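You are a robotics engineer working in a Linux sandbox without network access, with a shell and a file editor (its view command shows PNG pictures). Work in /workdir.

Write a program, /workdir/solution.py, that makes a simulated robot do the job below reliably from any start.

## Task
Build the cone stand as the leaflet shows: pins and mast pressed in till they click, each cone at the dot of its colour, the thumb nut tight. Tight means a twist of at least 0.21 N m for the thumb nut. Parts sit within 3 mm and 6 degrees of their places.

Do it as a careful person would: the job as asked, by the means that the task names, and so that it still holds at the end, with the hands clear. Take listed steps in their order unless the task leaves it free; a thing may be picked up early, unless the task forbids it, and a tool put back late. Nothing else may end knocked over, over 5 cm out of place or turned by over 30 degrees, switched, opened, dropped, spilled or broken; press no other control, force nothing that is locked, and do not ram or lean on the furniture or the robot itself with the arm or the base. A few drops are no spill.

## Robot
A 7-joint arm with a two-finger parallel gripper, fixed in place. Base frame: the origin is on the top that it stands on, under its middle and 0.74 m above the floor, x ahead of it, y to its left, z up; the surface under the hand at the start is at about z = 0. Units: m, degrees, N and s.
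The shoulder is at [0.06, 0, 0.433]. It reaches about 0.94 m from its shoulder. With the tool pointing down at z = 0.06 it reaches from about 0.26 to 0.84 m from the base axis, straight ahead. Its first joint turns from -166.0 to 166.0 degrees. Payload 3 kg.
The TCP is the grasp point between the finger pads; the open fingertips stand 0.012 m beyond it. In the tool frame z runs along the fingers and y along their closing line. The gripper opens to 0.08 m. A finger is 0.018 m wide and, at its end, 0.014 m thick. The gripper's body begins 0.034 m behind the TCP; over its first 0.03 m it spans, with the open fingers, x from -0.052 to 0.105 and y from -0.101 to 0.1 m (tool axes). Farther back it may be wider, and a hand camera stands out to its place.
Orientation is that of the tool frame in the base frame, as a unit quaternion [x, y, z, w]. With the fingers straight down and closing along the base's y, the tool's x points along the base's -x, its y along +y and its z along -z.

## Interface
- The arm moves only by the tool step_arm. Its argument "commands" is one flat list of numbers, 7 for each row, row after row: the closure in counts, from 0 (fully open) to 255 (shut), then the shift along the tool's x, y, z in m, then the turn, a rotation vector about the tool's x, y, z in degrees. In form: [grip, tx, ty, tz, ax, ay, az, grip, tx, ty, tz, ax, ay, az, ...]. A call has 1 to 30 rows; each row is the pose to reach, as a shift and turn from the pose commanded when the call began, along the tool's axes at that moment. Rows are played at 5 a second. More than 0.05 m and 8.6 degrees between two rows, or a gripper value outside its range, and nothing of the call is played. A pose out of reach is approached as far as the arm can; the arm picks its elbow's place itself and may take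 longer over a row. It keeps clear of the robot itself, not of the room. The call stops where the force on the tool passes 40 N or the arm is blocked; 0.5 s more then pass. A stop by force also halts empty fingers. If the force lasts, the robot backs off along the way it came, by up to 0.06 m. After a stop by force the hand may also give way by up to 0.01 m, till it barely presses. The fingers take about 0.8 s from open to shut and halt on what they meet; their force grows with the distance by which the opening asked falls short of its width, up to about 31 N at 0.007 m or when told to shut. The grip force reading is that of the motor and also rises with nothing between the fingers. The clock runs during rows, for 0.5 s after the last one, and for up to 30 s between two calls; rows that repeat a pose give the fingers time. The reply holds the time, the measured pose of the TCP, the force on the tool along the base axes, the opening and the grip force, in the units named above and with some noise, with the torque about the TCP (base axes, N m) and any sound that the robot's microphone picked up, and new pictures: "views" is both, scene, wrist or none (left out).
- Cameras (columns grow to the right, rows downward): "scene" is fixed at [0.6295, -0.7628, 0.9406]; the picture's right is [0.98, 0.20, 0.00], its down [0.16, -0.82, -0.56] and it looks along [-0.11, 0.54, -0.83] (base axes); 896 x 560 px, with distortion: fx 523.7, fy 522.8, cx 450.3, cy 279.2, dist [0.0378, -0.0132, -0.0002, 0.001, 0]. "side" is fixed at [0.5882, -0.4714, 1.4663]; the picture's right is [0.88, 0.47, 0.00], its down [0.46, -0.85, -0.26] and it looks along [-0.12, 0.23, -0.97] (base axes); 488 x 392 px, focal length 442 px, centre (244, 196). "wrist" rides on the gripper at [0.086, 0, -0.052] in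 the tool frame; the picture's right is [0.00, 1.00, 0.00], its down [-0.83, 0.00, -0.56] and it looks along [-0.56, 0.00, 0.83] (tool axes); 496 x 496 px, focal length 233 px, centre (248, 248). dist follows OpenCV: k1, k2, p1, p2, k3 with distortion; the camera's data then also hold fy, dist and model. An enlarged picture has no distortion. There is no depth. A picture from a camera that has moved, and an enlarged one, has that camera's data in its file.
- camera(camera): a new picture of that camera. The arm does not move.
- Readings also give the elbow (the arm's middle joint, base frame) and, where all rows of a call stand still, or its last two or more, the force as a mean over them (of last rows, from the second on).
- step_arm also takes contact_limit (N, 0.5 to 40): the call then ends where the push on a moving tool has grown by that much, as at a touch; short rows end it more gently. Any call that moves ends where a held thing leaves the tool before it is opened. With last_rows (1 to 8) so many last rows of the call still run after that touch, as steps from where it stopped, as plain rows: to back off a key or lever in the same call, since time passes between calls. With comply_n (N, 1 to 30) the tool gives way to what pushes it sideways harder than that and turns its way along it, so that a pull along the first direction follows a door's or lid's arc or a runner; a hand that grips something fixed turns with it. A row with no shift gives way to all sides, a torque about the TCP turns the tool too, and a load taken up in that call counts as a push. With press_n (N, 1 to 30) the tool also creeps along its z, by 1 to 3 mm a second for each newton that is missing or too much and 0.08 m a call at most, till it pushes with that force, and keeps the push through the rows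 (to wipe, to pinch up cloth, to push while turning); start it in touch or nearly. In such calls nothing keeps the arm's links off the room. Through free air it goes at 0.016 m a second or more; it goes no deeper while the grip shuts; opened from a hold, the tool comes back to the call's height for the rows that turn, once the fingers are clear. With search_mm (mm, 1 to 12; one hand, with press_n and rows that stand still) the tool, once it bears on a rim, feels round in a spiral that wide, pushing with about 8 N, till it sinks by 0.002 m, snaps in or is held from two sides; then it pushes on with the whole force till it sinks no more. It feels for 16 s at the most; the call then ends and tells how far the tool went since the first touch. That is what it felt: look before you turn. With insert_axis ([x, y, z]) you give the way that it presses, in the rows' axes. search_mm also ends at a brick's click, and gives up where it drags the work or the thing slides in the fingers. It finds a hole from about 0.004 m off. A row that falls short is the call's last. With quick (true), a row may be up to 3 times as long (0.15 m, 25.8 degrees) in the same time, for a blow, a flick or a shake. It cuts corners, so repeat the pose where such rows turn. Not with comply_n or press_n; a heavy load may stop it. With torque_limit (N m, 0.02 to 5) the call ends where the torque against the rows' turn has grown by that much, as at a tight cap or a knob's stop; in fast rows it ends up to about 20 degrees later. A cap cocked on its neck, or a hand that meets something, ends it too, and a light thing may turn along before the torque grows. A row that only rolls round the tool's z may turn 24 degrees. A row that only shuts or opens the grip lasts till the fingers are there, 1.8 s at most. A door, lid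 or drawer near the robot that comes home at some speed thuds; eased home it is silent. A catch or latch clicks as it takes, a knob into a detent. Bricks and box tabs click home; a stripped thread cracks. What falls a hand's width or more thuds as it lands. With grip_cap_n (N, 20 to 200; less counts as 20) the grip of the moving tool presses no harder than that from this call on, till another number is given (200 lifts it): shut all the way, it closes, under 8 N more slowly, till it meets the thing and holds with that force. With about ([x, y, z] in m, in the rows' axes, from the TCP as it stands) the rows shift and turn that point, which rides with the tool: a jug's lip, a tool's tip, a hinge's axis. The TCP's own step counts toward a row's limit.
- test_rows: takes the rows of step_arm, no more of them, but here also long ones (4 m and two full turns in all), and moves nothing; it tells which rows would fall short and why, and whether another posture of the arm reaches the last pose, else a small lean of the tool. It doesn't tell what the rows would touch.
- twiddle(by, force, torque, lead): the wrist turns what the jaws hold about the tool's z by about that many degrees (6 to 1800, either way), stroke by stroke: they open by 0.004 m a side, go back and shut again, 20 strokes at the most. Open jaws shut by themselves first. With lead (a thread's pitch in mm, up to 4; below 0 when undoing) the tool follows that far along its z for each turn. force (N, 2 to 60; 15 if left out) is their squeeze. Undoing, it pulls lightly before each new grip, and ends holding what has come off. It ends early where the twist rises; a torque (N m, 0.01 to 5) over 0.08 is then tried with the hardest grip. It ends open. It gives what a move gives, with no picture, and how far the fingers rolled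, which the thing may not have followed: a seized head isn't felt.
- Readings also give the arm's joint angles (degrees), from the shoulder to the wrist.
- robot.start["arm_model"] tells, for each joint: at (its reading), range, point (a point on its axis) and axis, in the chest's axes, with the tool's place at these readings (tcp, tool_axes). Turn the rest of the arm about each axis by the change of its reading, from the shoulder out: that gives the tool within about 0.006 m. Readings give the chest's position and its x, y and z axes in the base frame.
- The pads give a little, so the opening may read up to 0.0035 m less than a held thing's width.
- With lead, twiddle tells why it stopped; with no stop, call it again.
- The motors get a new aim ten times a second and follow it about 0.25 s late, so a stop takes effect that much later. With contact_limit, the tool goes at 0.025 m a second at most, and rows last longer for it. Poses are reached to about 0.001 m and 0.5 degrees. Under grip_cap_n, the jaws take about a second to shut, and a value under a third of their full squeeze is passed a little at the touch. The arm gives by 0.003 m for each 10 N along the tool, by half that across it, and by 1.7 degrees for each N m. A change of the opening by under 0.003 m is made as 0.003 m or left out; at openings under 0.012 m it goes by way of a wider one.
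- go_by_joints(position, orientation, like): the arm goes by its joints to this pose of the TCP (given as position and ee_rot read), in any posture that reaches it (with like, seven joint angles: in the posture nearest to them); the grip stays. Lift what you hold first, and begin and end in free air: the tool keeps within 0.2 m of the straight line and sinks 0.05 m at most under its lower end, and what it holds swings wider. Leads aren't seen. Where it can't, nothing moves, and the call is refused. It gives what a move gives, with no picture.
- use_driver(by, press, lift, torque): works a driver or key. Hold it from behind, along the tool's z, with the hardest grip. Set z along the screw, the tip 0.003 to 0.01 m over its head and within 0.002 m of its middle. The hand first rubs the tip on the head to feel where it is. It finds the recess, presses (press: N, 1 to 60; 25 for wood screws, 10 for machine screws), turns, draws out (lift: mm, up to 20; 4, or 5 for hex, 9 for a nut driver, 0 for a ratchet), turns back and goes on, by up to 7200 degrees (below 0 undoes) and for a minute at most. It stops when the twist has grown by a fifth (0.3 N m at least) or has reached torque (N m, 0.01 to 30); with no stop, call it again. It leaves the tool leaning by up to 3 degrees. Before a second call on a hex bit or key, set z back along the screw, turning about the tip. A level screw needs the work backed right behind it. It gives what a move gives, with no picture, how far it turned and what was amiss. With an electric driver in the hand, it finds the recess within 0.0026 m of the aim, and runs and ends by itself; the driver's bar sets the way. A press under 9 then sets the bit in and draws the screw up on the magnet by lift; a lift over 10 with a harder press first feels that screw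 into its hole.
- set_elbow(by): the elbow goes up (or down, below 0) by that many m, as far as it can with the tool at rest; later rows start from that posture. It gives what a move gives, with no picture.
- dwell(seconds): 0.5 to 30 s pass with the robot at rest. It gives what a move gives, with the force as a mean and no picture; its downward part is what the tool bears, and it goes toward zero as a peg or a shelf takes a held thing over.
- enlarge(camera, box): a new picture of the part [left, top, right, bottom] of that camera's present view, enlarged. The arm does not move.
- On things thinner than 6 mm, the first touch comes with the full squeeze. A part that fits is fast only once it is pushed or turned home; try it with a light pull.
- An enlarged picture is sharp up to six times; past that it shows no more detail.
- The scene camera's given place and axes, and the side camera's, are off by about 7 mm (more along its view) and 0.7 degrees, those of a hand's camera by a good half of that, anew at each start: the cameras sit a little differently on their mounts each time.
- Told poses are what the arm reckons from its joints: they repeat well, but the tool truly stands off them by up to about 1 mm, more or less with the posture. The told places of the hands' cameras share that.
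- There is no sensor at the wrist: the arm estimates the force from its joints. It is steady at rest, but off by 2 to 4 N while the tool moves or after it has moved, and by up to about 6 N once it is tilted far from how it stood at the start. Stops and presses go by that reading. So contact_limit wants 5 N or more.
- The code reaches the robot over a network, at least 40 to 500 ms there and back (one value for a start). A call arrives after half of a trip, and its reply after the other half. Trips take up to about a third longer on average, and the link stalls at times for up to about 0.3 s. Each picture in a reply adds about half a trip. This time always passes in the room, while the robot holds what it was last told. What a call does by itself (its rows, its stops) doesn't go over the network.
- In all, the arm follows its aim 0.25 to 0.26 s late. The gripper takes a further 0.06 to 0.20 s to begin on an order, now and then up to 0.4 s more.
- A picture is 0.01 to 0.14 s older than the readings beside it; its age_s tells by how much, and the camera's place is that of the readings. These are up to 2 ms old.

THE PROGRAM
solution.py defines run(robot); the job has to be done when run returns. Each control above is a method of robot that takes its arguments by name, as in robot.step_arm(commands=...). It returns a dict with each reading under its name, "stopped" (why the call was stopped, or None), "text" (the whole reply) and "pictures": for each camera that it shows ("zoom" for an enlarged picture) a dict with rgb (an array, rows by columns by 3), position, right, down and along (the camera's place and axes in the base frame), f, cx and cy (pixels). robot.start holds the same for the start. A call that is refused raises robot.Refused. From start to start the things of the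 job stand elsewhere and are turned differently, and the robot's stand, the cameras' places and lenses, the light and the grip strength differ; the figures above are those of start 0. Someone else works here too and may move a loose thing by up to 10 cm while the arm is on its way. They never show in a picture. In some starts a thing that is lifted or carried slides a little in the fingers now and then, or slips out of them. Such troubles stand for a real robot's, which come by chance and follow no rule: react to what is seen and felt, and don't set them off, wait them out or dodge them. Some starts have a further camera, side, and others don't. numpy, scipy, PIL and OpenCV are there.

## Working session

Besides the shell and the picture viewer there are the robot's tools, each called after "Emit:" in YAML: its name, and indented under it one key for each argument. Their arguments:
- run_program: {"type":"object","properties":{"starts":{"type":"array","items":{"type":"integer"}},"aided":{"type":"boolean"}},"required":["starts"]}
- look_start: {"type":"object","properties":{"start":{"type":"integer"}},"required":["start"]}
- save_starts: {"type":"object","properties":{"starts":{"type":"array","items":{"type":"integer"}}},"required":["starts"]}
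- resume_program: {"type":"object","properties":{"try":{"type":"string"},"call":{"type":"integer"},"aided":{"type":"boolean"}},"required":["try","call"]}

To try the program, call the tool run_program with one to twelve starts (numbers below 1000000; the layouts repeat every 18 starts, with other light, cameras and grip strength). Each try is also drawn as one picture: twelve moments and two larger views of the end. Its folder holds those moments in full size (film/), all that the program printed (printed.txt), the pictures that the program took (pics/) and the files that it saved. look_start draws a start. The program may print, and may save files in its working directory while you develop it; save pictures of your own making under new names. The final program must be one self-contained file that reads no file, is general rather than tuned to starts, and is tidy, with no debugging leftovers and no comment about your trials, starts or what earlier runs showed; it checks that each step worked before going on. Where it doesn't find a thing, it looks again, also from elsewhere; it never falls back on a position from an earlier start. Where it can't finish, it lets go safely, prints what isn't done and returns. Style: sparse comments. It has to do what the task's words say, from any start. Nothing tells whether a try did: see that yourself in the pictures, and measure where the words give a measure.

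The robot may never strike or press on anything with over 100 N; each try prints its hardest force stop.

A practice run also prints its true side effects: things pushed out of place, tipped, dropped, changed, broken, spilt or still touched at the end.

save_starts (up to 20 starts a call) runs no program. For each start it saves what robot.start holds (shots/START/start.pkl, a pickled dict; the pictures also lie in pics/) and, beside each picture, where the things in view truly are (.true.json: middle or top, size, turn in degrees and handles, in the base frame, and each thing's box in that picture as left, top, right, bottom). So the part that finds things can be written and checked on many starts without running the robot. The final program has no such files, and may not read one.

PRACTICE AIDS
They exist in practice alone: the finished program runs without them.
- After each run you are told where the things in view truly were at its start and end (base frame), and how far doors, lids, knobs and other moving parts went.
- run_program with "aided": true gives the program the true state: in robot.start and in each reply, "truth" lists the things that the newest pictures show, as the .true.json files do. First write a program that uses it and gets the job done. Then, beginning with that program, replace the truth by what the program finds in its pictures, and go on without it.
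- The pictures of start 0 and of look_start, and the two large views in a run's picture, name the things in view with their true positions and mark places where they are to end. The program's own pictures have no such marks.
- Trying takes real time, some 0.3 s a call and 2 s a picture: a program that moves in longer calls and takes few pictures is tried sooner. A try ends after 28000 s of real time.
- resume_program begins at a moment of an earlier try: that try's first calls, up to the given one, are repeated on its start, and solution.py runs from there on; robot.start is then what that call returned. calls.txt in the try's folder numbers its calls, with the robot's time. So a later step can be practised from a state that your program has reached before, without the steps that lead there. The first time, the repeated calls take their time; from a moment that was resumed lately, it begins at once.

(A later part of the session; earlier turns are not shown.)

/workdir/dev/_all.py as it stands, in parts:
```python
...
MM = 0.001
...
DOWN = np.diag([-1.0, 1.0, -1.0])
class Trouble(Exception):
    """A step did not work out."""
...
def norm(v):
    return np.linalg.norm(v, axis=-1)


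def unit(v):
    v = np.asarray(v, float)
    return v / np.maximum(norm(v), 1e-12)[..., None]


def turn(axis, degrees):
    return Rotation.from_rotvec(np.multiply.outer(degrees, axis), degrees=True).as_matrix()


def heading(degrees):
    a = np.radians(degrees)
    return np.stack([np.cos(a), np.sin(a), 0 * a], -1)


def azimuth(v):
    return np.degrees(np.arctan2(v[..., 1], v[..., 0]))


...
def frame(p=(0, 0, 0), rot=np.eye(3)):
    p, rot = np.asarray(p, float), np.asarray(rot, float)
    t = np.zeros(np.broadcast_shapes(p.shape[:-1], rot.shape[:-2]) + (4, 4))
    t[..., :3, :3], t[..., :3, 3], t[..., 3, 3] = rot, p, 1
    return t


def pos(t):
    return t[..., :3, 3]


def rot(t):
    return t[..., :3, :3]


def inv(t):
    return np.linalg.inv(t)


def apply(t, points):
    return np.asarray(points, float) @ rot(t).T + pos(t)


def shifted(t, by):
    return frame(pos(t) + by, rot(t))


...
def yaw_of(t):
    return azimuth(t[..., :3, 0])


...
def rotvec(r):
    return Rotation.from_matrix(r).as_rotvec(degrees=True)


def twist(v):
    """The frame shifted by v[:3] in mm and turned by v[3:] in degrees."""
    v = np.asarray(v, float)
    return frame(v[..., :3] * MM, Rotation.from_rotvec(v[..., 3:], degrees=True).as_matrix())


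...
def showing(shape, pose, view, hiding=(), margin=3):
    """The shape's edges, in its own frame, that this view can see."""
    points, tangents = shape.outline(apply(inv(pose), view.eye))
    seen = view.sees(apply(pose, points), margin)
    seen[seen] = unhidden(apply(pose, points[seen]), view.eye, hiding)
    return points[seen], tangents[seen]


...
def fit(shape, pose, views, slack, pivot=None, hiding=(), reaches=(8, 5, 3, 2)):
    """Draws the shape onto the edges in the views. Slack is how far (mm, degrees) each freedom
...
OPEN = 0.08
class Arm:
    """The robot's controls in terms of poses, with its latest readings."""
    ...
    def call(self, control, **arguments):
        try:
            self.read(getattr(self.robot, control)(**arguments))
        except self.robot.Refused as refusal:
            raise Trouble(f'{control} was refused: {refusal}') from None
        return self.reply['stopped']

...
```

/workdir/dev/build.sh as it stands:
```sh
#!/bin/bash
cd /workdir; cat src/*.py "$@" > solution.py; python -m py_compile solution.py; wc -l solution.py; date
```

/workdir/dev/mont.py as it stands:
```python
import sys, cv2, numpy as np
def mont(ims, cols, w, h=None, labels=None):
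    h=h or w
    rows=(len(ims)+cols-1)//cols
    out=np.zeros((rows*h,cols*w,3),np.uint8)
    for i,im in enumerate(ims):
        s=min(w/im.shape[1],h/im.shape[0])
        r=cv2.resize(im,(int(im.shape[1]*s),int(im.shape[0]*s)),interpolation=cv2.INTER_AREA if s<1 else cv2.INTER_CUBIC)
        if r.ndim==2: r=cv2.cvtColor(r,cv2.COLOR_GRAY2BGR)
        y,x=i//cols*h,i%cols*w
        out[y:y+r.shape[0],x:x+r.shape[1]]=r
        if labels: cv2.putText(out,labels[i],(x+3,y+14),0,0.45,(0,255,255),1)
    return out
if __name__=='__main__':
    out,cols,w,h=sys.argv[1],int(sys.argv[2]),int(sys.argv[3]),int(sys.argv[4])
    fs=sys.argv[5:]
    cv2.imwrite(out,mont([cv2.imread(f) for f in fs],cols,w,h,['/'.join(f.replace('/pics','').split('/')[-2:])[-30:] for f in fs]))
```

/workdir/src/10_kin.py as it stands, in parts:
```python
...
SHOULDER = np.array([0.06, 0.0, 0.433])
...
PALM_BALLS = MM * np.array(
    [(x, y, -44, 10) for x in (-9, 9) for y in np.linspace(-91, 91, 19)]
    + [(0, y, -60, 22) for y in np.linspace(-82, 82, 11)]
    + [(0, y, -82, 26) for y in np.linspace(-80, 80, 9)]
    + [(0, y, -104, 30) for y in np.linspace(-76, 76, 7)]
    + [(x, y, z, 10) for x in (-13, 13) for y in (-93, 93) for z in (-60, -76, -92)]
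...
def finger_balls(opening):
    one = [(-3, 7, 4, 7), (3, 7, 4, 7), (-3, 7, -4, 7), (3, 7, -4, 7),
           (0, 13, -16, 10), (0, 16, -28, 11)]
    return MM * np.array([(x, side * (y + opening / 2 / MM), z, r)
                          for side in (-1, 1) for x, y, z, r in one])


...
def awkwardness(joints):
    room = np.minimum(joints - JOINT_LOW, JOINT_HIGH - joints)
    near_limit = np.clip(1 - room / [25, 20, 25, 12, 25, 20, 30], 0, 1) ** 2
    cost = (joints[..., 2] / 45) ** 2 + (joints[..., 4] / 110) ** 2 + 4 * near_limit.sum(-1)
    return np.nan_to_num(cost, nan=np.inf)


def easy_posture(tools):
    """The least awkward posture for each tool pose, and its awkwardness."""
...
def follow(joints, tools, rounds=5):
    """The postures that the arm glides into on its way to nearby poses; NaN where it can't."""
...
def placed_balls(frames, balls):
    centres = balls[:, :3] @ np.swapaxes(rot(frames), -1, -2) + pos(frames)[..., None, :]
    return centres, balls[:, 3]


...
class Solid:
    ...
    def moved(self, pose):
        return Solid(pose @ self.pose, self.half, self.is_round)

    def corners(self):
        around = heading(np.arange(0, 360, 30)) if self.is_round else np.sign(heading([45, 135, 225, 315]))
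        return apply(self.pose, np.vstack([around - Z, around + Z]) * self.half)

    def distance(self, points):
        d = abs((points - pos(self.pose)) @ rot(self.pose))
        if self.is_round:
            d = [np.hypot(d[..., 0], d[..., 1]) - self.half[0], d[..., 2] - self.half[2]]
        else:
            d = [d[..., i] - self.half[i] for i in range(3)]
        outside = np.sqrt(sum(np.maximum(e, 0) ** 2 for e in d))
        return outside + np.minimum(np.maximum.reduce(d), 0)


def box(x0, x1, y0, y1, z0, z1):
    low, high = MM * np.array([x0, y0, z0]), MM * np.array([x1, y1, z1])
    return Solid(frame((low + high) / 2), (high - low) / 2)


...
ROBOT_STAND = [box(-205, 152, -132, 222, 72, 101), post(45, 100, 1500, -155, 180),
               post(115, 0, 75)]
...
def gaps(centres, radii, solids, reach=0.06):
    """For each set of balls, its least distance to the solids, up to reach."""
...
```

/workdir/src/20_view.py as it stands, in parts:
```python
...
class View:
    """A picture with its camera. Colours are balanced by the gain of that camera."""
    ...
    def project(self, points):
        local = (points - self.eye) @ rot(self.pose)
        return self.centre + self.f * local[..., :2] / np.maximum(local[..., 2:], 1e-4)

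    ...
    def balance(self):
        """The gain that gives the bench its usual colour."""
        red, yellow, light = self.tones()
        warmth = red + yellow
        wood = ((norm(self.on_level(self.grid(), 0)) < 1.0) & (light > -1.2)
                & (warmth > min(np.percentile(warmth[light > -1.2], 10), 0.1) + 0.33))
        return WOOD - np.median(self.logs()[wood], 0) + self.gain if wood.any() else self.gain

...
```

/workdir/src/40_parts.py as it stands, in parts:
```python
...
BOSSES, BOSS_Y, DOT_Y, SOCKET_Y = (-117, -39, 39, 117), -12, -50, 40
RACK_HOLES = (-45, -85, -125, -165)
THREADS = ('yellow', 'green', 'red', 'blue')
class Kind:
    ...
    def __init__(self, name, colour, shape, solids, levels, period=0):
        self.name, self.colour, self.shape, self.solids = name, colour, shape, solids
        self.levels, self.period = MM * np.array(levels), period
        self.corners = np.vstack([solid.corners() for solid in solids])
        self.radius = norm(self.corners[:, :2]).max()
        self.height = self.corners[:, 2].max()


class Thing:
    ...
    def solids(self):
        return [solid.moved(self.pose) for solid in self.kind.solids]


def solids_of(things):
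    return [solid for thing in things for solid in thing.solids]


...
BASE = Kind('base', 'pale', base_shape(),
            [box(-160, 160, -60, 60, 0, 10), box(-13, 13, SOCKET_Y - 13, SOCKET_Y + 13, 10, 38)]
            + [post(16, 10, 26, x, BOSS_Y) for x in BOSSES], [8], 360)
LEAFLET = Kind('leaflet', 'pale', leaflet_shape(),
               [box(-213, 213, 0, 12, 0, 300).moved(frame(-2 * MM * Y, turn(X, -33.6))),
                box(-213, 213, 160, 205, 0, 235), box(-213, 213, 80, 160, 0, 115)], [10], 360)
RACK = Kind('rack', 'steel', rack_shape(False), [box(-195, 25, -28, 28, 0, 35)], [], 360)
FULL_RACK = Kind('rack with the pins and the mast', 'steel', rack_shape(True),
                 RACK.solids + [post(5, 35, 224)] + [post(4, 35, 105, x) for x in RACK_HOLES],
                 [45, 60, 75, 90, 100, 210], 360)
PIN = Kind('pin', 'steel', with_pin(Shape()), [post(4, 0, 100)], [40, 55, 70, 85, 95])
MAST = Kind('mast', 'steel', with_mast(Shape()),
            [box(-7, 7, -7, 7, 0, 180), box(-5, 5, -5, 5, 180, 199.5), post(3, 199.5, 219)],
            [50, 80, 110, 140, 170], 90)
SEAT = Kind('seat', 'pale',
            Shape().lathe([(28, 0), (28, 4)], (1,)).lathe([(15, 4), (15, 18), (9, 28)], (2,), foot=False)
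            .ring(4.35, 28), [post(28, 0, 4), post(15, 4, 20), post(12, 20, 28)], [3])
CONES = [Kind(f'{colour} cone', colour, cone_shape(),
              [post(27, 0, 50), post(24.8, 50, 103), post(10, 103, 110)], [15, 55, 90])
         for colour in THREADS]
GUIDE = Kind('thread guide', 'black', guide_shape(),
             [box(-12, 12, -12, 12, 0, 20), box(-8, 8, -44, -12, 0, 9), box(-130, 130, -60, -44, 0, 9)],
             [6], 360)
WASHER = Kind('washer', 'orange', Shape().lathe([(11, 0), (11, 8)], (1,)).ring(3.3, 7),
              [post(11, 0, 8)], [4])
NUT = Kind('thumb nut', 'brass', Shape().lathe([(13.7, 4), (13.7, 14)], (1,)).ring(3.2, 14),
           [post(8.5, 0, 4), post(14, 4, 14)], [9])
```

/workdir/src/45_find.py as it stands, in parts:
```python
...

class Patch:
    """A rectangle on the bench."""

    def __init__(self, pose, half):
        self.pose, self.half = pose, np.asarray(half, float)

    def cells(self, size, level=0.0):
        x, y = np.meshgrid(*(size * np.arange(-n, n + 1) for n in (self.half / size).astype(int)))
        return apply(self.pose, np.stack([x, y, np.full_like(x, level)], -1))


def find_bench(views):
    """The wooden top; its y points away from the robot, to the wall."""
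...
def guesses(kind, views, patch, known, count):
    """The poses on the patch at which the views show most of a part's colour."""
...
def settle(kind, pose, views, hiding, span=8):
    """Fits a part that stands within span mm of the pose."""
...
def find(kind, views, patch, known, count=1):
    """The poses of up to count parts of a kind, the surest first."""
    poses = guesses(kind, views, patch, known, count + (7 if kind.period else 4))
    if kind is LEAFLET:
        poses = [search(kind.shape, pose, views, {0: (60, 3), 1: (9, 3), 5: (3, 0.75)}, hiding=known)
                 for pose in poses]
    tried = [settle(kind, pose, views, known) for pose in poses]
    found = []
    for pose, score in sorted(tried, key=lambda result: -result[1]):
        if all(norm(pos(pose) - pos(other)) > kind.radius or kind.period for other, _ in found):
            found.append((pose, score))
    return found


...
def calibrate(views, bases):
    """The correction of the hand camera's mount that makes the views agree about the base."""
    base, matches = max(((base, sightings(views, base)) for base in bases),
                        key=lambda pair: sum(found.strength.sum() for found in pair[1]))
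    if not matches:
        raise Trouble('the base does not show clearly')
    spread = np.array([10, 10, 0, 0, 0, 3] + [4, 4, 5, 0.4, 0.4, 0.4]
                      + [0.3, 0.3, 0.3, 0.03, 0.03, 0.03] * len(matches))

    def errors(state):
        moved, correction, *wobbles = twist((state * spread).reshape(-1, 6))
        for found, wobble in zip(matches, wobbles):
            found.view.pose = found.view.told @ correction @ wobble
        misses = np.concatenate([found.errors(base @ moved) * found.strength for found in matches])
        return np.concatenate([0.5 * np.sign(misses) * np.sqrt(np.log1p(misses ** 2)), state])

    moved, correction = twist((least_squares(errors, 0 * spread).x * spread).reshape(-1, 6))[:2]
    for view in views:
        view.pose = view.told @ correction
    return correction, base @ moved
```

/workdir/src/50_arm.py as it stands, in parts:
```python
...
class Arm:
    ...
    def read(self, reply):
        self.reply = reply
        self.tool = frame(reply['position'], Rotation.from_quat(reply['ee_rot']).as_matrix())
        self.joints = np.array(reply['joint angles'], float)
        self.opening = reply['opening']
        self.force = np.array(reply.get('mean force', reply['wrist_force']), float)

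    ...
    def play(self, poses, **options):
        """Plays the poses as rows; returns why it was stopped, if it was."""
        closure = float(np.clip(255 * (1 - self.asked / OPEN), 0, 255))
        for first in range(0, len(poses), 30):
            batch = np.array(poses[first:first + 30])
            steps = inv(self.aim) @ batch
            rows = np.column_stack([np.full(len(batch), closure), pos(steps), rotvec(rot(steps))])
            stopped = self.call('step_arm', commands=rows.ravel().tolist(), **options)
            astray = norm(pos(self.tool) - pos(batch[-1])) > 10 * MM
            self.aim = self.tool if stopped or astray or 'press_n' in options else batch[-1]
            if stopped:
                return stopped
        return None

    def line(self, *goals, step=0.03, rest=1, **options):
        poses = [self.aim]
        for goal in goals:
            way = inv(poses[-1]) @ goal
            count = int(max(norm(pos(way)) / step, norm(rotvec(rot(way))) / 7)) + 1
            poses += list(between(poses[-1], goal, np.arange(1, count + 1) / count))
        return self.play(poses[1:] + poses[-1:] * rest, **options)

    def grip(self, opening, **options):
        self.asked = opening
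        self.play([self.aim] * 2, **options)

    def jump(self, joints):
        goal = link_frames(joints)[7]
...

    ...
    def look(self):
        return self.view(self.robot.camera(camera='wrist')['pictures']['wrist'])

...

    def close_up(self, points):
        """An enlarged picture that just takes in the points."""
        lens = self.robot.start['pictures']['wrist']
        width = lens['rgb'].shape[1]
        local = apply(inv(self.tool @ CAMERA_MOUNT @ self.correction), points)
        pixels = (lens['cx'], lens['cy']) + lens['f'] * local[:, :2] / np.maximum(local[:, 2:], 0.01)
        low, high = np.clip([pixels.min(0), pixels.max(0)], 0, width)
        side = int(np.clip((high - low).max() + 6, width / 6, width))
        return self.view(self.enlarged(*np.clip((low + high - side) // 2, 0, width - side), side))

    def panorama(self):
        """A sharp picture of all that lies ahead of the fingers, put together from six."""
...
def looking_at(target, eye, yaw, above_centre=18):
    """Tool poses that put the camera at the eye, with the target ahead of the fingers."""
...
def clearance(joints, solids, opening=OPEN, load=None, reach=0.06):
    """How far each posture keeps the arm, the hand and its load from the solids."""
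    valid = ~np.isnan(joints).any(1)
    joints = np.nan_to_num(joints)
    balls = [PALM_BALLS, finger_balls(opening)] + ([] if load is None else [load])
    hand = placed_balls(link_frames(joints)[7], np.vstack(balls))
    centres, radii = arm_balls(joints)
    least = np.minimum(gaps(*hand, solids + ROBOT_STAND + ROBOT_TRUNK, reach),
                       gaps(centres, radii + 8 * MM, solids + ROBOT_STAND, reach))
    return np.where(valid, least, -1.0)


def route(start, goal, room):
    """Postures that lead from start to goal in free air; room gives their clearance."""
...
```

```bash
cd /workdir && python - <<'E'
p='/workdir/src/10_kin.py';s=open(p).read()
s=s.replace('''    def distance(self, points):
        d = abs(''','''    def points(self):
        """Points all over it, about a centimetre apart."""
        x, y, z = (np.linspace(-1, 1, int(half / (6 * MM)) + 2) for half in self.half)
        around = heading(np.arange(0, 360, 30))[:, :2] if self.is_round else itertools.product(x, y)
        return apply(self.pose, np.array([(*xy, up) for xy in around for up in z]) * self.half)

    def distance(self, points):
        d = abs(''')
open(p,'w').write(s)
p='/workdir/src/40_parts.py';s=open(p).read()
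s=s.replace('''        self.corners = np.vstack([solid.corners() for solid in solids])
        self.radius = norm(self.corners[:, :2]).max()
        self.height = self.corners[:, 2].max()
''','''        self.points = np.vstack([solid.points() for solid in solids])
        self.radius, self.height = norm(self.points[:, :2]).max(), self.points[:, 2].max()
''')
s=s.replace('''        return [solid.moved(self.pose) for solid in self.kind.solids]
''','''        return [solid.moved(self.pose) for solid in self.kind.solids]

    @property
    def points(self):
        return apply(self.pose, self.kind.points)
''')
open(p,'w').write(s)
p='/workdir/src/45_find.py';s=open(p).read()
s=s.replace('''        if all(norm(pos(pose) - pos(other)) > kind.radius or kind.period for other, _ in found):
            found.append((pose, score))
    return found
''','''        if score > SURE and all(norm(pos(pose) - pos(other)) > kind.radius for other in found):
            found.append(pose)
    return found[:count]
''').replace("class Patch:","SURE = 0.52\n\n\nclass Patch:")
open(p,'w').write(s)
p='/workdir/src/50_arm.py';s=open(p).read()
s=s.replace('''    def grip(self''','''    def move_by(self, shift, **options):
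        return self.line(shifted(self.aim, shift), **options)

    def hit(self, goal, **options):
        """Moves in a line and then works off what the arm falls short."""
        stopped = self.line(goal @ inv(self.tool) @ self.aim, **options)
        for _ in range(3):
            miss = inv(self.tool) @ goal
            if stopped or (norm(pos(miss)) < 0.25 * MM and norm(rotvec(rot(miss))) < 0.15):
                break
            stopped = self.line(self.aim @ miss)
        return stopped

    def grip(self''')
s=s.replace('''    def close_up(self, points):
        """An enlarged picture that just takes in the points."""
''','''    def close_up(self, points, margin=8 * MM):
        """An enlarged picture that just takes in the points."""
''').replace('''        low, high = np.clip([pixels.min(0), pixels.max(0)], 0, width)
        side = int(np.clip((high - low).max() + 6, width / 6, width))
''','''        rim = lens['f'] * margin / np.maximum(local[:, 2:], 0.05)
        low, high = np.clip([(pixels - rim).min(0), (pixels + rim).max(0)], 0, width)
        side = int(np.clip((high - low).max(), width / 6, width))
''')
s=s.replace('''    balls = [PALM_BALLS, finger_balls(opening)] + ([] if load is None else [load])
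''','''    balls = [PALM_BALLS] + ([] if opening is None else [finger_balls(opening)])
    if load is not None:
        balls.append(np.column_stack([load, np.zeros(len(load))]))
''')
open(p,'w').write(s)
E
cat > src/60_bench.py <<'E'

# ---------------------------------------------------------------- keeping track of the bench

KIT = [(BASE, 1), *[(cone, 1) for cone in CONES], (LEAFLET, 1), (GUIDE, 1), (SEAT, 4),
       (FULL_RACK, 1), (WASHER, 1), (NUT, 1)]
# Spots to look at, as shares of the bench's half length and half width.
ROUNDS = [[(-0.53, 0.2), (-0.32, -0.45), (0.08, 0.2), (0.48, -0.2)],
          [(0.6, 0.15), (0.25, -0.55), (-0.2, 0.5), (-0.7, 0.55)],
          [(-0.45, -0.1), (-0.05, -0.2), (0.3, 0.3), (0.65, -0.5)]]
TOP = box(-2000, 2000, -2000, 2000, -100, 0)


class Bench:
    """What stands where, and the arm's ways among it."""

    def __init__(self, arm):
        self.arm, self.things, self.fixed = arm, [], []
        self.patch = self.held = self.in_hand = None

    def all(self, kind):
        return [thing for thing in self.things if thing.kind is kind]

    def solids(self, *without):
        return self.fixed + solids_of(t for t in self.things if t not in (self.held, *without))

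    def hiding(self, *without):
        carried = [] if self.held in (None, *without) else self.carried().solids
        return self.solids(*without) + ROBOT_STAND[:1] + carried

    def carried(self):
        self.held.pose = self.arm.tool @ self.in_hand
        return self.held

    def room(self, joints):
        load = apply(self.in_hand, self.held.kind.points) if self.held else None
        return clearance(joints, self.solids() + [TOP], self.arm.opening, load)

    def travel(self, joints):
        stops = route(self.arm.joints, joints, self.room)
        if stops is None:
            raise Trouble('there is no free way for the arm')
        for stop in stops:
            stopped = self.arm.jump(stop)
            if stopped:
                raise Trouble(f'the arm was stopped on its way: {stopped}')
        self.arm.play([self.arm.aim])

    def look_at(self, target, height, slant=(0, 0, 0)):
        """Takes the camera to an easy place about that high over the target."""
        steps = np.linspace(-0.25, 0.25, 11)
        options = np.array(list(itertools.product(steps, steps, [0], range(-60, 61, 20))))
        tools = looking_at(target, target + height * Z + slant + options[:, :3],
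                           azimuth(target - SHOULDER) + options[:, 3])
        joints, cost = easy_posture(tools)
        cost += 20 * norm(options[:, :2]) + abs(options[:, 3]) / 50
        cost[(self.room(joints) < 0.05) | (norm((pos(tools) - SHOULDER)[:, :2]) < 0.3)] = np.inf
        if np.isinf(cost.min()):
            raise Trouble('there is no place to look from')
        self.travel(joints[cost.argmin()])

    def survey(self):
        arm = self.arm
        arm.move_by(Z * max(0.42 - pos(arm.tool)[2], 0))
        pictures = [reply['pictures']['scene'] for reply in (arm.robot.start, arm.robot.camera(camera='scene'))]
        self.patch = find_bench([View(picture, gain=View(picture).balance()) for picture in pictures])
        length, width = self.patch.half / MM
        wall = box(-2000, 2000, width - 10, 2000, 0, 2000).moved(self.patch.pose)
        unknown = box(-length, length, -width, width, 0, 255).moved(self.patch.pose)
        self.fixed, views = [wall, unknown], []
        for spots in ROUNDS:
            for spot in spots:
                self.look_at(apply(self.patch.pose, (*(spot * self.patch.half), 0)), 0.5)
                views.append(arm.panorama())
            missing = self.take_stock(views)
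            if not missing:
                self.fixed = [wall]
                return views
        raise Trouble(f'the {missing.name} was not found')

    def take_stock(self, views):
        """Finds the kit in the views; returns the first kind that falls short."""
        arm = self.arm
        arm.gain = np.median([view.balance() for view in views], 0)
        for view in views:
            view.gain, view.kept = arm.gain, {}
        self.things = []
        correction = calibrate(views, guesses(BASE, views, self.patch, ROBOT_STAND[:1], 4))
        if correction is None:
            return BASE
        arm.correction = correction
        for kind, count in KIT:
            patch = Patch(self.patch.pose, self.patch.half - 0.07 * (kind is LEAFLET))
            poses = find(kind, views, patch, ROBOT_STAND[:1] + solids_of(self.things), count)
            if len(poses) < count:
                return kind
            self.things += [Thing(kind, pose) for pose in poses]
        rack, = self.all(FULL_RACK)
        rack.kind = RACK
        self.things += [Thing(kind, rack.pose @ frame((x * MM, 0, 5 * MM)))
                        for kind, x in [(MAST, 0)] + [(PIN, x) for x in RACK_HOLES]]
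        return None

    def refine_camera(self, views):
        """Adds near views of the base from all round to those that the camera is set by."""
        base, = self.all(BASE)
        target, views = pos(base.pose), list(views)
        for yaw in (60, -20, -100, -180):
            yaws = azimuth(target - SHOULDER) + yaw + np.repeat([0, -20, 20], 3)
            heights = np.tile([0.3, 0.36, 0.42], 3)[:, None]
            joints, cost = easy_posture(looking_at(target, target + heights * (Z - 0.35 * heading(yaws)), yaws))
            usable = np.flatnonzero((cost < 5) & (self.room(joints) > 0.03))
            if len(usable):
                self.travel(joints[usable[0]])
                views.append(self.arm.panorama())
        correction = calibrate(views, [base.pose])
        if correction is not None:
            self.arm.correction = correction
        base.pose = settle(BASE, base.pose, views, self.hiding(base), 4)[0]
        return views

    def refit(self, thing, span=8):
        """Looks at a standing thing from where the hand is; says whether it is still there."""
        view = self.arm.close_up(thing.points, (span + 4) * MM)
        pose, score = settle(thing.kind, thing.pose, [view], self.hiding(thing), span)
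        if score > SURE:
            thing.pose = pose
        return score > SURE

    def check_hold(self):
        """Measures how the held thing sits between the fingers."""
        thing, tool = self.carried(), self.arm.tool
        view, hiding = self.arm.close_up(thing.points), self.hiding(thing)
        pose, score = fit(thing.kind.shape, thing.pose, [view], (1.5, 0.3, 1, 0.3, 3, 1), tool, hiding,
                          (12, 8, 5, 3, 2))
        if score > SURE:
            self.in_hand = inv(tool) @ pose
        return score > SURE

E
python - <<'E'
p='/workdir/src/45_find.py';s=open(p).read()
s=s.replace("        raise Trouble('the base does not show clearly')","        return None")
s=s.replace("    moved, correction = twist((least_squares(errors, 0 * spread).x * spread).reshape(-1, 6))[:2]","    correction = twist((least_squares(errors, 0 * spread).x * spread)[6:12])").replace("    return correction, base @ moved","    return correction")
open(p,'w').write(s)
E
cat > src/70_plan.py <<'E'

# ---------------------------------------------------------------- choosing grips

class Grip:
    """Where a part is taken: its width there and the height that the fingertips stay above."""

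    def __init__(self, width, floor, lean_cost=1.0):
        self.width, self.floor, self.lean_cost = width * MM, floor * MM, lean_cost
        self.opening = self.width + 16 * MM

    def hold(self, lean):
        """The tool's pose in the part's frame."""
        reach = MM * abs(heading(lean)) @ (12, 9, 0)
        return frame((self.floor + reach) * Z, DOWN @ turn(Y, lean))


GRIPS = {PIN: Grip(8, 74), MAST: Grip(10, 181, 2), SEAT: Grip(30, 5, 0.3), GUIDE: Grip(24, 2),
         WASHER: Grip(22, 1.2, 2), NUT: Grip(27.5, 4, 2), **{cone: Grip(46, 76) for cone in CONES}}
LEANS = (0, 8, -8, 16, -16, 24, -24, 32, -32, 42, -42, 52)


class Stance:
    """A pose of the tool, the straight way out of it, and the posture at the end of that way."""

    def __init__(self, cost, tool=None, way=None, joints=None):
        self.cost, self.tool, self.way, self.joints = cost, tool, way, joints


def crowding(gap):
    return np.where(gap > 2.5 * MM, 25 * MM / np.maximum(gap, MM), np.inf)


def best_stance(tools, ways, opening, load, others, supports):
    """The easiest of the poses. Supports may be neared by the fingers and the load."""
    ways = np.broadcast_to(ways, pos(tools).shape)
    joints, cost = easy_posture(tools)
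    gap, palm_gap = np.ones((2, len(tools)))
    for share in (0, 0.1, 0.25, 0.45, 0.7, 1):
        live = np.isfinite(cost + crowding(gap) + crowding(palm_gap))
        if not live.any():
            return Stance(np.inf)
        q = joints[live] = follow(joints[live], shifted(tools[live], share * ways[live]))
        gap[live] = np.minimum(gap[live], clearance(q, others, opening, load))
        palm_gap[live] = np.minimum(palm_gap[live], clearance(q, supports, None))
    cost = np.maximum(cost, awkwardness(joints)) + crowding(gap) + 0.3 * crowding(palm_gap)
    i = cost.argmin()
    return Stance(cost[i], tools[i], ways[i], joints[i])


def spins(period):
    return frame(rot=turn(Z, np.arange(0, 360, period or 10)))


def pick_stance(bench, thing, hold):
    kind, grip = thing.kind, GRIPS[thing.kind]
    tools = thing.pose @ spins(kind.period) @ hold
    racked = kind in (PIN, MAST)
    if racked:
        ways = 0.075 * Z
    else:
        back = unit(-rot(tools)[:, :, 2] * (1, 1, 0))
        ways = np.vstack([0.07 * Z + 0 * back, 0.06 * Z + 0.05 * back])
        tools = np.vstack([tools, tools])
    beds = bench.all(RACK) * racked
    return best_stance(tools, ways, grip.opening, apply(inv(hold), kind.points),
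                       bench.solids(thing, *beds), [TOP] + solids_of([thing] + beds))


def put_stance(bench, step, hold):
    """The stance at which the part is let go, as low as the palm allows."""
    kind, supports = step.thing.kind, [TOP] + solids_of(step.onto)
    heights = np.arange(0, 0.05, 2 * MM)
    palms = placed_balls(shifted(step.goal @ hold, heights[:, None] * Z), PALM_BALLS)
    fall = heights[np.argmax(gaps(*palms, solids_of(step.onto[:1])) > 4 * MM)] * (kind is SEAT)
    stance = best_stance(shifted(step.goal, fall * Z) @ spins(kind.period) @ hold,
                         (step.depth - fall + 0.04) * Z, GRIPS[kind].opening,
                         apply(inv(hold), kind.points), bench.solids(step.thing, *step.onto), supports)
    stance.cost += 60 * fall
    return stance, fall


def plan(bench, step):
    grip, options = GRIPS[step.thing.kind], []
    for lean, side in itertools.product(LEANS, (90, 270) if step.thing.kind is GUIDE else (0,)):
        hold, cost = frame(rot=turn(Z, side)) @ grip.hold(lean), grip.lean_cost * (lean / 20) ** 2
        if (lean and step.thing.kind is NUT) or cost > min([np.inf] + [o[0] for o in options]):
            continue
        pick = pick_stance(bench, step.thing, hold)
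        if np.isfinite(pick.cost):
            put, fall = put_stance(bench, step, hold)
            options.append((cost + pick.cost + put.cost, lean, hold, pick, put, fall))
    return min(options, key=lambda option: option[0], default=(np.inf,))

E
cat > src/80_job.py <<'E'

# ---------------------------------------------------------------- the job

PIN_FOOT, MAST_FOOT = 8, 10


class Step:
    """A part, its place on the base, the things it goes onto and how deep it engages them."""

    def __init__(self, thing, base, place, onto, depth):
        self.thing, self.base, self.onto, self.depth = thing, base, onto, depth * MM
        self.place = frame(MM * np.array(place))

    @property
    def goal(self):
        return self.base.pose @ self.place


def leaflet_steps(bench, dots):
    base, mast, guide, washer, nut = (bench.all(kind)[0] for kind in (BASE, MAST, GUIDE, WASHER, NUT))
    pins, seats, shoulder = bench.all(PIN)[::-1], bench.all(SEAT), MAST_FOOT + 180
    cones = [bench.all(CONES[THREADS.index(colour)])[0] for colour in dots]
    return (
        [Step(pin, base, (x, BOSS_Y, PIN_FOOT), [base], 26 - PIN_FOOT) for x, pin in zip(BOSSES, pins)]
        + [Step(seat, base, (x, BOSS_Y, 26), [pin, base], PIN_FOOT + 74)
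           for x, pin, seat in zip(BOSSES, pins, seats)]
        + [Step(cone, base, (x, BOSS_Y, 30), [pin, seat, base], PIN_FOOT + 70)
           for x, pin, seat, cone in zip(BOSSES, pins, seats, cones)]
        + [Step(mast, base, (0, SOCKET_Y, MAST_FOOT), [base], 38 - MAST_FOOT),
           Step(guide, base, (0, SOCKET_Y, shoulder), [mast], 39),
           Step(washer, base, (0, SOCKET_Y, shoulder + 20), [mast, guide], 19),
           Step(nut, base, (0, SOCKET_Y, shoulder + 28), [mast, guide, washer], 11)])

E
cat > dev/t_plan.py <<'E'
exec(open('/workdir/dev/lib.py').read())
KINDS={k.name:k for k,_ in KIT}
class FakeArm: opening=.08
def layout(s):
    pose,half,T=pickle.load(open(f'/workdir/dev/found_{s}.pkl','rb'))
    b=Bench(FakeArm());b.patch=Patch(pose,half);b.fixed=[box(-2000,2000,half[1]/MM-10,2000,0,2000).moved(pose)]
    b.things=[Thing(KINDS[n],p) for n,p in T];rack,=b.all(FULL_RACK);rack.kind=RACK
    b.things+=[Thing(k,rack.pose@frame((x*MM,0,5*MM))) for k,x in [(MAST,0)]+[(PIN,x) for x in RACK_HOLES]]
    return b
def one(s):
    t0=time.time();b=layout(s);out=f'{s:2d} ';q=np.array([0,-10,0,125,0,65,0.])
    for st in leaflet_steps(b,THREADS):
        r=plan(b,st)
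        if np.isinf(r[0]): out+=f'{st.thing.kind.name[:2]}:NONE{len(r)} '
        else:
            c,lean,hold,pick,put,fall=r
            r1=route(q,pick.joints,b.room);b.held=st.thing;b.in_hand=inv(hold);r2=route(pick.joints,put.joints,b.room);b.held=None;q=put.joints
            out+=f"{st.thing.kind.name[:2]}:{lean},{c:.0f}{'f%.0f'%(fall/MM) if fall else ''}{'' if r1 else 'R1'}{'' if r2 else 'R2'} "
        st.thing.pose=st.goal
    return out+f'{time.time()-t0:.0f}s'
if __name__=='__main__':
    from multiprocessing import Pool
    with Pool(2) as p:
        for o in p.imap(one,[int(a) for a in sys.argv[1:]] or range(18)): print(o,flush=True)
E
OMP_NUM_THREADS=1 python dev/t_plan.py
```

```text
 0 pi:-8,5R1 pi:-24,4 pi:8,4R1R2 pi:24,5 se:-16,7f34R1R2 se:-8,5f34 se:-16,6f34 se:42,7R2 ye:8,2 gr:0,2 re:32,5 bl:0,3 ma:8,3 th:-8,3 wa:0,1 th:0,1 19s
 1 pi:0,2 pi:0,2 pi:0,2 pi:16,5 se:42,6 se:0,5f36 se:NONE1 se:0,5f36 ye:0,3 gr:0,2 re:16,3 bl:0,3 ma:0,2 th:0,2 wa:0,1 th:0,1 19s
 2 pi:0,2 pi:8,2 pi:0,2 pi:-24,7 se:42,4 se:42,7 se:8,6f34 se:-24,8f32 ye:0,2 gr:0,2 re:8,3 bl:NONE6 ma:0,2 th:0,3 wa:0,1 th:0,1 19s
 3 pi:-42,12R2 pi:-16,10R1R2 pi:8,6R1R2 pi:16,7R1R2 se:52,6 se:-16,5f34 se:-8,6f34 se:42,5R2 ye:-16,3 gr:0,2 re:32,5 bl:0,2 ma:-16,4 th:0,3 wa:32,10 th:NONE1 19s
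 4 pi:16,4 pi:16,4 pi:16,4 pi:24,5 se:52,7 se:0,5f36 se:-24,6f32 se:-16,6f34 ye:0,2 gr:0,2 re:16,3 bl:0,3 ma:8,3 th:0,2 wa:0,2 th:0,2 20s
 5 pi:16,3 pi:16,3 pi:0,3 pi:16,5R2 se:8,6f34 se:-16,6f34 se:52,6 se:8,5f34 ye:0,2 gr:0,2 re:42,8 bl:0,2 ma:0,2 th:0,2 wa:NONE1 th:0,2 19s
 6 pi:-8,4 pi:-8,4 pi:-8,4R1R2 pi:24,5R2 se:0,5f36 se:-16,5f34 se:-16,5f34 se:42,5 ye:-16,4 gr:0,2 re:32,6 bl:8,2 ma:8,3 th:0,2 wa:0,1 th:0,1 18s
 7 pi:8,2 pi:0,2 pi:8,3 pi:24,4 se:-16,6f34 se:-16,7f34R1R2 se:-8,5f34 se:42,5 ye:0,2 gr:0,2 re:-32,5 bl:0,2 ma:8,3 th:0,2 wa:0,1 th:0,1 19s
 8 pi:-8,3 pi:8,2 pi:0,2 pi:16,4 se:-16,6f34 se:-16,6f34 se:0,5f36 se:42,5 ye:32,6 gr:0,2 re:0,2 bl:0,2 ma:0,2 th:-16,4 wa:0,1 th:0,1 19s
 9 pi:24,4 pi:24,5 pi:16,5 pi:24,5 se:0,5f36 se:-8,8f34R1R2 se:-16,6f34 se:42,5 ye:8,2 gr:0,2 re:8,3 bl:0,3 ma:16,3 th:16,4 wa:8,2 th:0,5 21s
10 pi:-16,3 pi:0,2 pi:0,2 pi:16,4 se:-16,5f34 se:52,7 se:-16,6f34 se:42,5 ye:-24,4 gr:0,2 re:-24,4 bl:0,2 ma:0,2 th:0,2 wa:0,2 th:0,2 17s
11 pi:16,4 pi:16,4 pi:16,4 pi:16,5 se:52,8 se:-16,5f34 se:0,5f36 se:-16,6f34 ye:-8,3 gr:0,2 re:-24,4 bl:0,3 ma:8,3 th:-8,3 wa:-8,4 th:0,1 18s
12 pi:16,9R1R2 pi:8,10R1R2 pi:-32,10R1R2 pi:32,9 se:-16,5f34 se:32,13f28 se:-8,6f34 se:-16,5f34 ye:24,4 gr:0,2 re:24,4 bl:0,2 ma:-32,9 th:-8,3 wa:0,1 th:0,1 15s
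13 pi:42,8 pi:8,6 pi:-8,4R1R2 pi:24,6 se:52,7 se:-8,5f34 se:0,5f36 se:42,5 ye:8,2 gr:0,2 re:24,4 bl:0,2 ma:-16,4 th:-8,4 wa:-24,5 th:0,1 18s
14 pi:0,2 pi:0,2 pi:0,2 pi:16,4 se:42,5 se:52,7 se:8,5f34 se:16,5f34 ye:-32,5 gr:0,2 re:-32,7 bl:8,2 ma:0,2 th:0,2 wa:0,2 th:0,1 18s
15 pi:0,2 pi:0,2 pi:0,2 pi:16,4 se:-16,6f34 se:-16,6f34 se:-16,5f34 se:0,5f36 ye:0,2 gr:0,3 re:-42,9 bl:0,3 ma:0,2 th:0,2 wa:-8,3 th:0,3 18s
16 pi:16,3 pi:0,3 pi:0,3 pi:16,4 se:42,6 se:52,7 se:0,5f36 se:0,5f36 ye:8,3 gr:0,2 re:32,6 bl:0,2 ma:0,2 th:8,2 wa:0,1 th:0,1 18s
17 pi:0,2 pi:8,2 pi:-8,2 pi:16,4 se:-16,6f34 se:16,6f34 se:16,6f34 se:42,4 ye:-16,3 gr:0,3 re:-16,3 bl:8,2 ma:0,2 th:-16,4 wa:8,2 th:0,1 19s
```

```bash
cd /workdir
cat > dev/x_log.py <<'E'

import pickle,os,time,traceback
np.set_printoptions(precision=2,suppress=True,linewidth=200)
_L=open('log.txt','w');_N=[0,0];_A=[None];os.makedirs('fits',exist_ok=True)
def log(*a): print(f'{_N[1]:4d}',*a,file=_L,flush=True)
def tw(t): return np.concatenate([pos(t)/MM,rotvec(rot(t))])
class _Spy:
    def __init__(s,r): s.r=r;s.start=r.start;s.Refused=r.Refused
    def __getattr__(s,n):
        f=getattr(s.r,n)
        def g(**k):
            _N[1]+=1;r=f(**k);o={a:b for a,b in k.items() if a not in('commands','position','orientation','like','camera','box','insert_axis')}
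            extra={a:b for a,b in r.items() if a not in s.start and a not in('mean force','stopped','text','pictures','truth')}
            if 'position' in r and (o or r['stopped'] or extra): log('   ',n,o,np.array(r['position'])/MM,'F',np.array(r.get('mean force',r['wrist_force'])),'op',round(r['opening']/MM,1),r['stopped'] or '',extra or '')
            open('texts.txt','a').write(f'#{_N[1]} {n} {o}\n{r.get("text")}\n')
            return r
        return g
_ai=Arm.__init__
def _init(s,r): _ai(s,_Spy(r));_A[0]=s
Arm.__init__=_init
_fit=fit
def fit(shape,pose,views,slack,pivot=None,hiding=(),*a,**k):
    p,sc=_fit(shape,pose,views,slack,pivot,hiding,*a,**k)
    if len(views)==1 and views[0].size[0]<600:
        v=views[0];_N[0]+=1;im=v.rgb.copy();pts,_=showing(shape,p,v,hiding)
        for u in v.project(apply(p,pts)): cv2.circle(im,tuple(int(round(c*16)) for c in u),12,(0,255,0),-1,cv2.LINE_AA,4)
        cv2.imwrite(f'fits/{_N[0]:03d}.jpg',im[...,::-1])
        name=[k.name for k in [BASE,RACK,PIN,MAST,SEAT,GUIDE,WASHER,NUT]+CONES if k.shape is shape]
        pickle.dump(({**v.__dict__,'kept':{}},name,pose,p,[(h.pose,h.half,h.is_round) for h in hiding]),open(f'fits/{_N[0]:03d}.pkl','wb'))
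        pv=frame(pos(pose)) if pivot is None else pivot
        log('  fit',_N[0],name,'hand' if pivot is not None else pos(p)/MM,f'{sc:.2f} n{len(pts)}',tw(inv(pv)@p@inv(pose)@pv))
    return p,sc
E
cat > dev/x_exp1.py <<'E'
def run(robot):
    arm=Arm(robot);b=Bench(arm)
    V=b.survey();log('corr',tw(arm.correction));V=b.refine_camera(V);log('corr',tw(arm.correction),len(V))
    S=leaflet_steps(b,THREADS)
    for st in [S[0],S[1],S[2],S[3],S[4],S[7],S[8]]+S[12:]:
        th=st.thing;k=th.kind;g=GRIPS[k]
        c,lean,hold,pick,put,fall=plan(b,st);log('STEP',k.name,lean,fall)
        rel=inv(th.pose)@pick.tool
        arm.grip(OPEN);b.travel(pick.joints);b.refit(th)
        arm.grip(g.opening)
        arm.hit(shifted(th.pose@rel,(k.height-g.floor+.005)*Z))
        arm.hit(th.pose@rel,contact_limit=10)
        b.held,b.in_hand=th,inv(arm.tool)@th.pose
        arm.grip(0);log('opening',arm.opening,arm.force)
        arm.move_by(pick.way,step=.012);b.check_hold()
        rel=inv(st.goal)@shifted(put.tool@inv(hold),-fall*Z)@hold@inv(inv(b.in_hand))
        spin=frame(rot=turn(Z,np.round(yaw_of(rel)/10)*10))
        b.travel(put.joints);b.refit(st.base);b.check_hold()
        at=lambda h: shifted(st.goal@spin@inv(b.in_hand),h*Z)
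        arm.hit(at(st.depth+.008));log('miss',tw(inv(arm.tool)@at(st.depth+.008)),'bias',tw(inv(arm.tool)@arm.aim))
        b.refit(st.base,4);b.check_hold();arm.hit(at(st.depth+.004))
        H=lambda: tw(inv(st.goal)@arm.tool@b.in_hand@inv(spin))
        arm.line(shifted(arm.aim,-Z*(st.depth+.004-(fall or -.006))),step=.003,contact_limit=8);log('height',H())
        if k in(PIN,MAST):
            for f in (10,18,28):
                arm.play([arm.aim]*6,press_n=f,insert_axis=(rot(arm.aim).T@-Z).tolist());log('height',H())
        b.check_hold();log('height',H())
        if k is NUT:
            for i in range(3):
                arm.call('twiddle',by=1800,force=15,torque=.3,lead=1.0);log('height',H(),arm.reply['text'])
                if 'twist' in arm.reply['text']: break
            arm.aim=arm.tool
        b.carried();b.held=None
        arm.grip(g.opening);arm.move_by(put.way,step=.015);arm.grip(OPEN)
        if fall: th.pose=st.goal
        v=arm.close_up(th.points);fit(k.shape,th.pose,[v],(.3,.3,5,.5,.5,2),None,b.hiding(th))
E
dev/build.sh dev/x_log.py dev/x_exp1.py
```

```text
1390 solution.py
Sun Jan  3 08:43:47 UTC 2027
```

Emit:
run_program:
  starts: [14]
  aided: true

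```text
start 14: the program ran to its end; ended at 761 s after 504 calls; force stops 0; side effects: none; picture: runs/009_start14/film.png
truly, at the start (base frame, m): cone stand base middle [0.538, 0.283, 0.019], turned 1.0 degrees; cone seat middle [0.262, 0.469, 0.014], turned 160.0 degrees; yellow overlock cone middle [0.912, 0.131, 0.055], turned -82.0 degrees; cone seat middle [0.411, 0.402, 0.014], turned -50.0 degrees; green overlock cone middle [0.778, 0.203, 0.055], turned 46.0 degrees; cone seat middle [0.198, 0.207, 0.014], turned -116.0 degrees; red overlock cone middle [0.885, 0.273, 0.055], turned -121.0 degrees; cone seat middle [0.332, -0.038, 0.014], turned -29.0 degrees; blue overlock cone middle [0.79, 0.304, 0.055], turned 134.0 degrees; thread guide middle [0.504, 0.135, 0.01], turned -13.0 degrees; thick washer middle [0.69, 0.106, 0.004], turned -118.0 degrees; spool pin middle [0.067, 0.336, 0.055], turned 1.0 degrees; spool pin middle [0.107, 0.337, 0.055], turned 1.0 degrees; spool pin middle [0.147, 0.337, 0.055], turned 1.0 degrees; spool pin middle [0.187, 0.338, 0.055], turned 1.0 degrees; square mast middle [0.232, 0.339, 0.115], turned 1.0 degrees
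truly, at the end (base frame, m): cone stand base middle [0.538, 0.283, 0.019], turned 1.0 degrees; cone seat middle [0.655, 0.273, 0.04], turned 74.0 degrees; yellow overlock cone middle [0.422, 0.269, 0.085], turned 120.0 degrees; cone seat middle [0.411, 0.402, 0.014], turned -50.0 degrees; green overlock cone middle [0.778, 0.203, 0.055], turned 46.0 degrees; cone seat middle [0.198, 0.207, 0.014], turned -116.0 degrees; red overlock cone middle [0.885, 0.273, 0.055], turned -121.0 degrees; cone seat middle [0.422, 0.269, 0.04], turned 114.0 degrees; blue overlock cone middle [0.79, 0.304, 0.055], turned 134.0 degrees; thread guide middle [0.538, 0.3, 0.2], turned 0.0 degrees; thick washer middle [0.538, 0.324, 0.214], turned 8.0 degrees; spool pin middle [0.421, 0.269, 0.06], turned -139.0 degrees; spool pin middle [0.499, 0.271, 0.06], turned 142.0 degrees; spool pin middle [0.577, 0.272, 0.06], turned 141.0 degrees; spool pin middle [0.655, 0.274, 0.06], turned -140.0 degrees; square mast middle [0.537, 0.323, 0.12], turned 91.0 degrees
```

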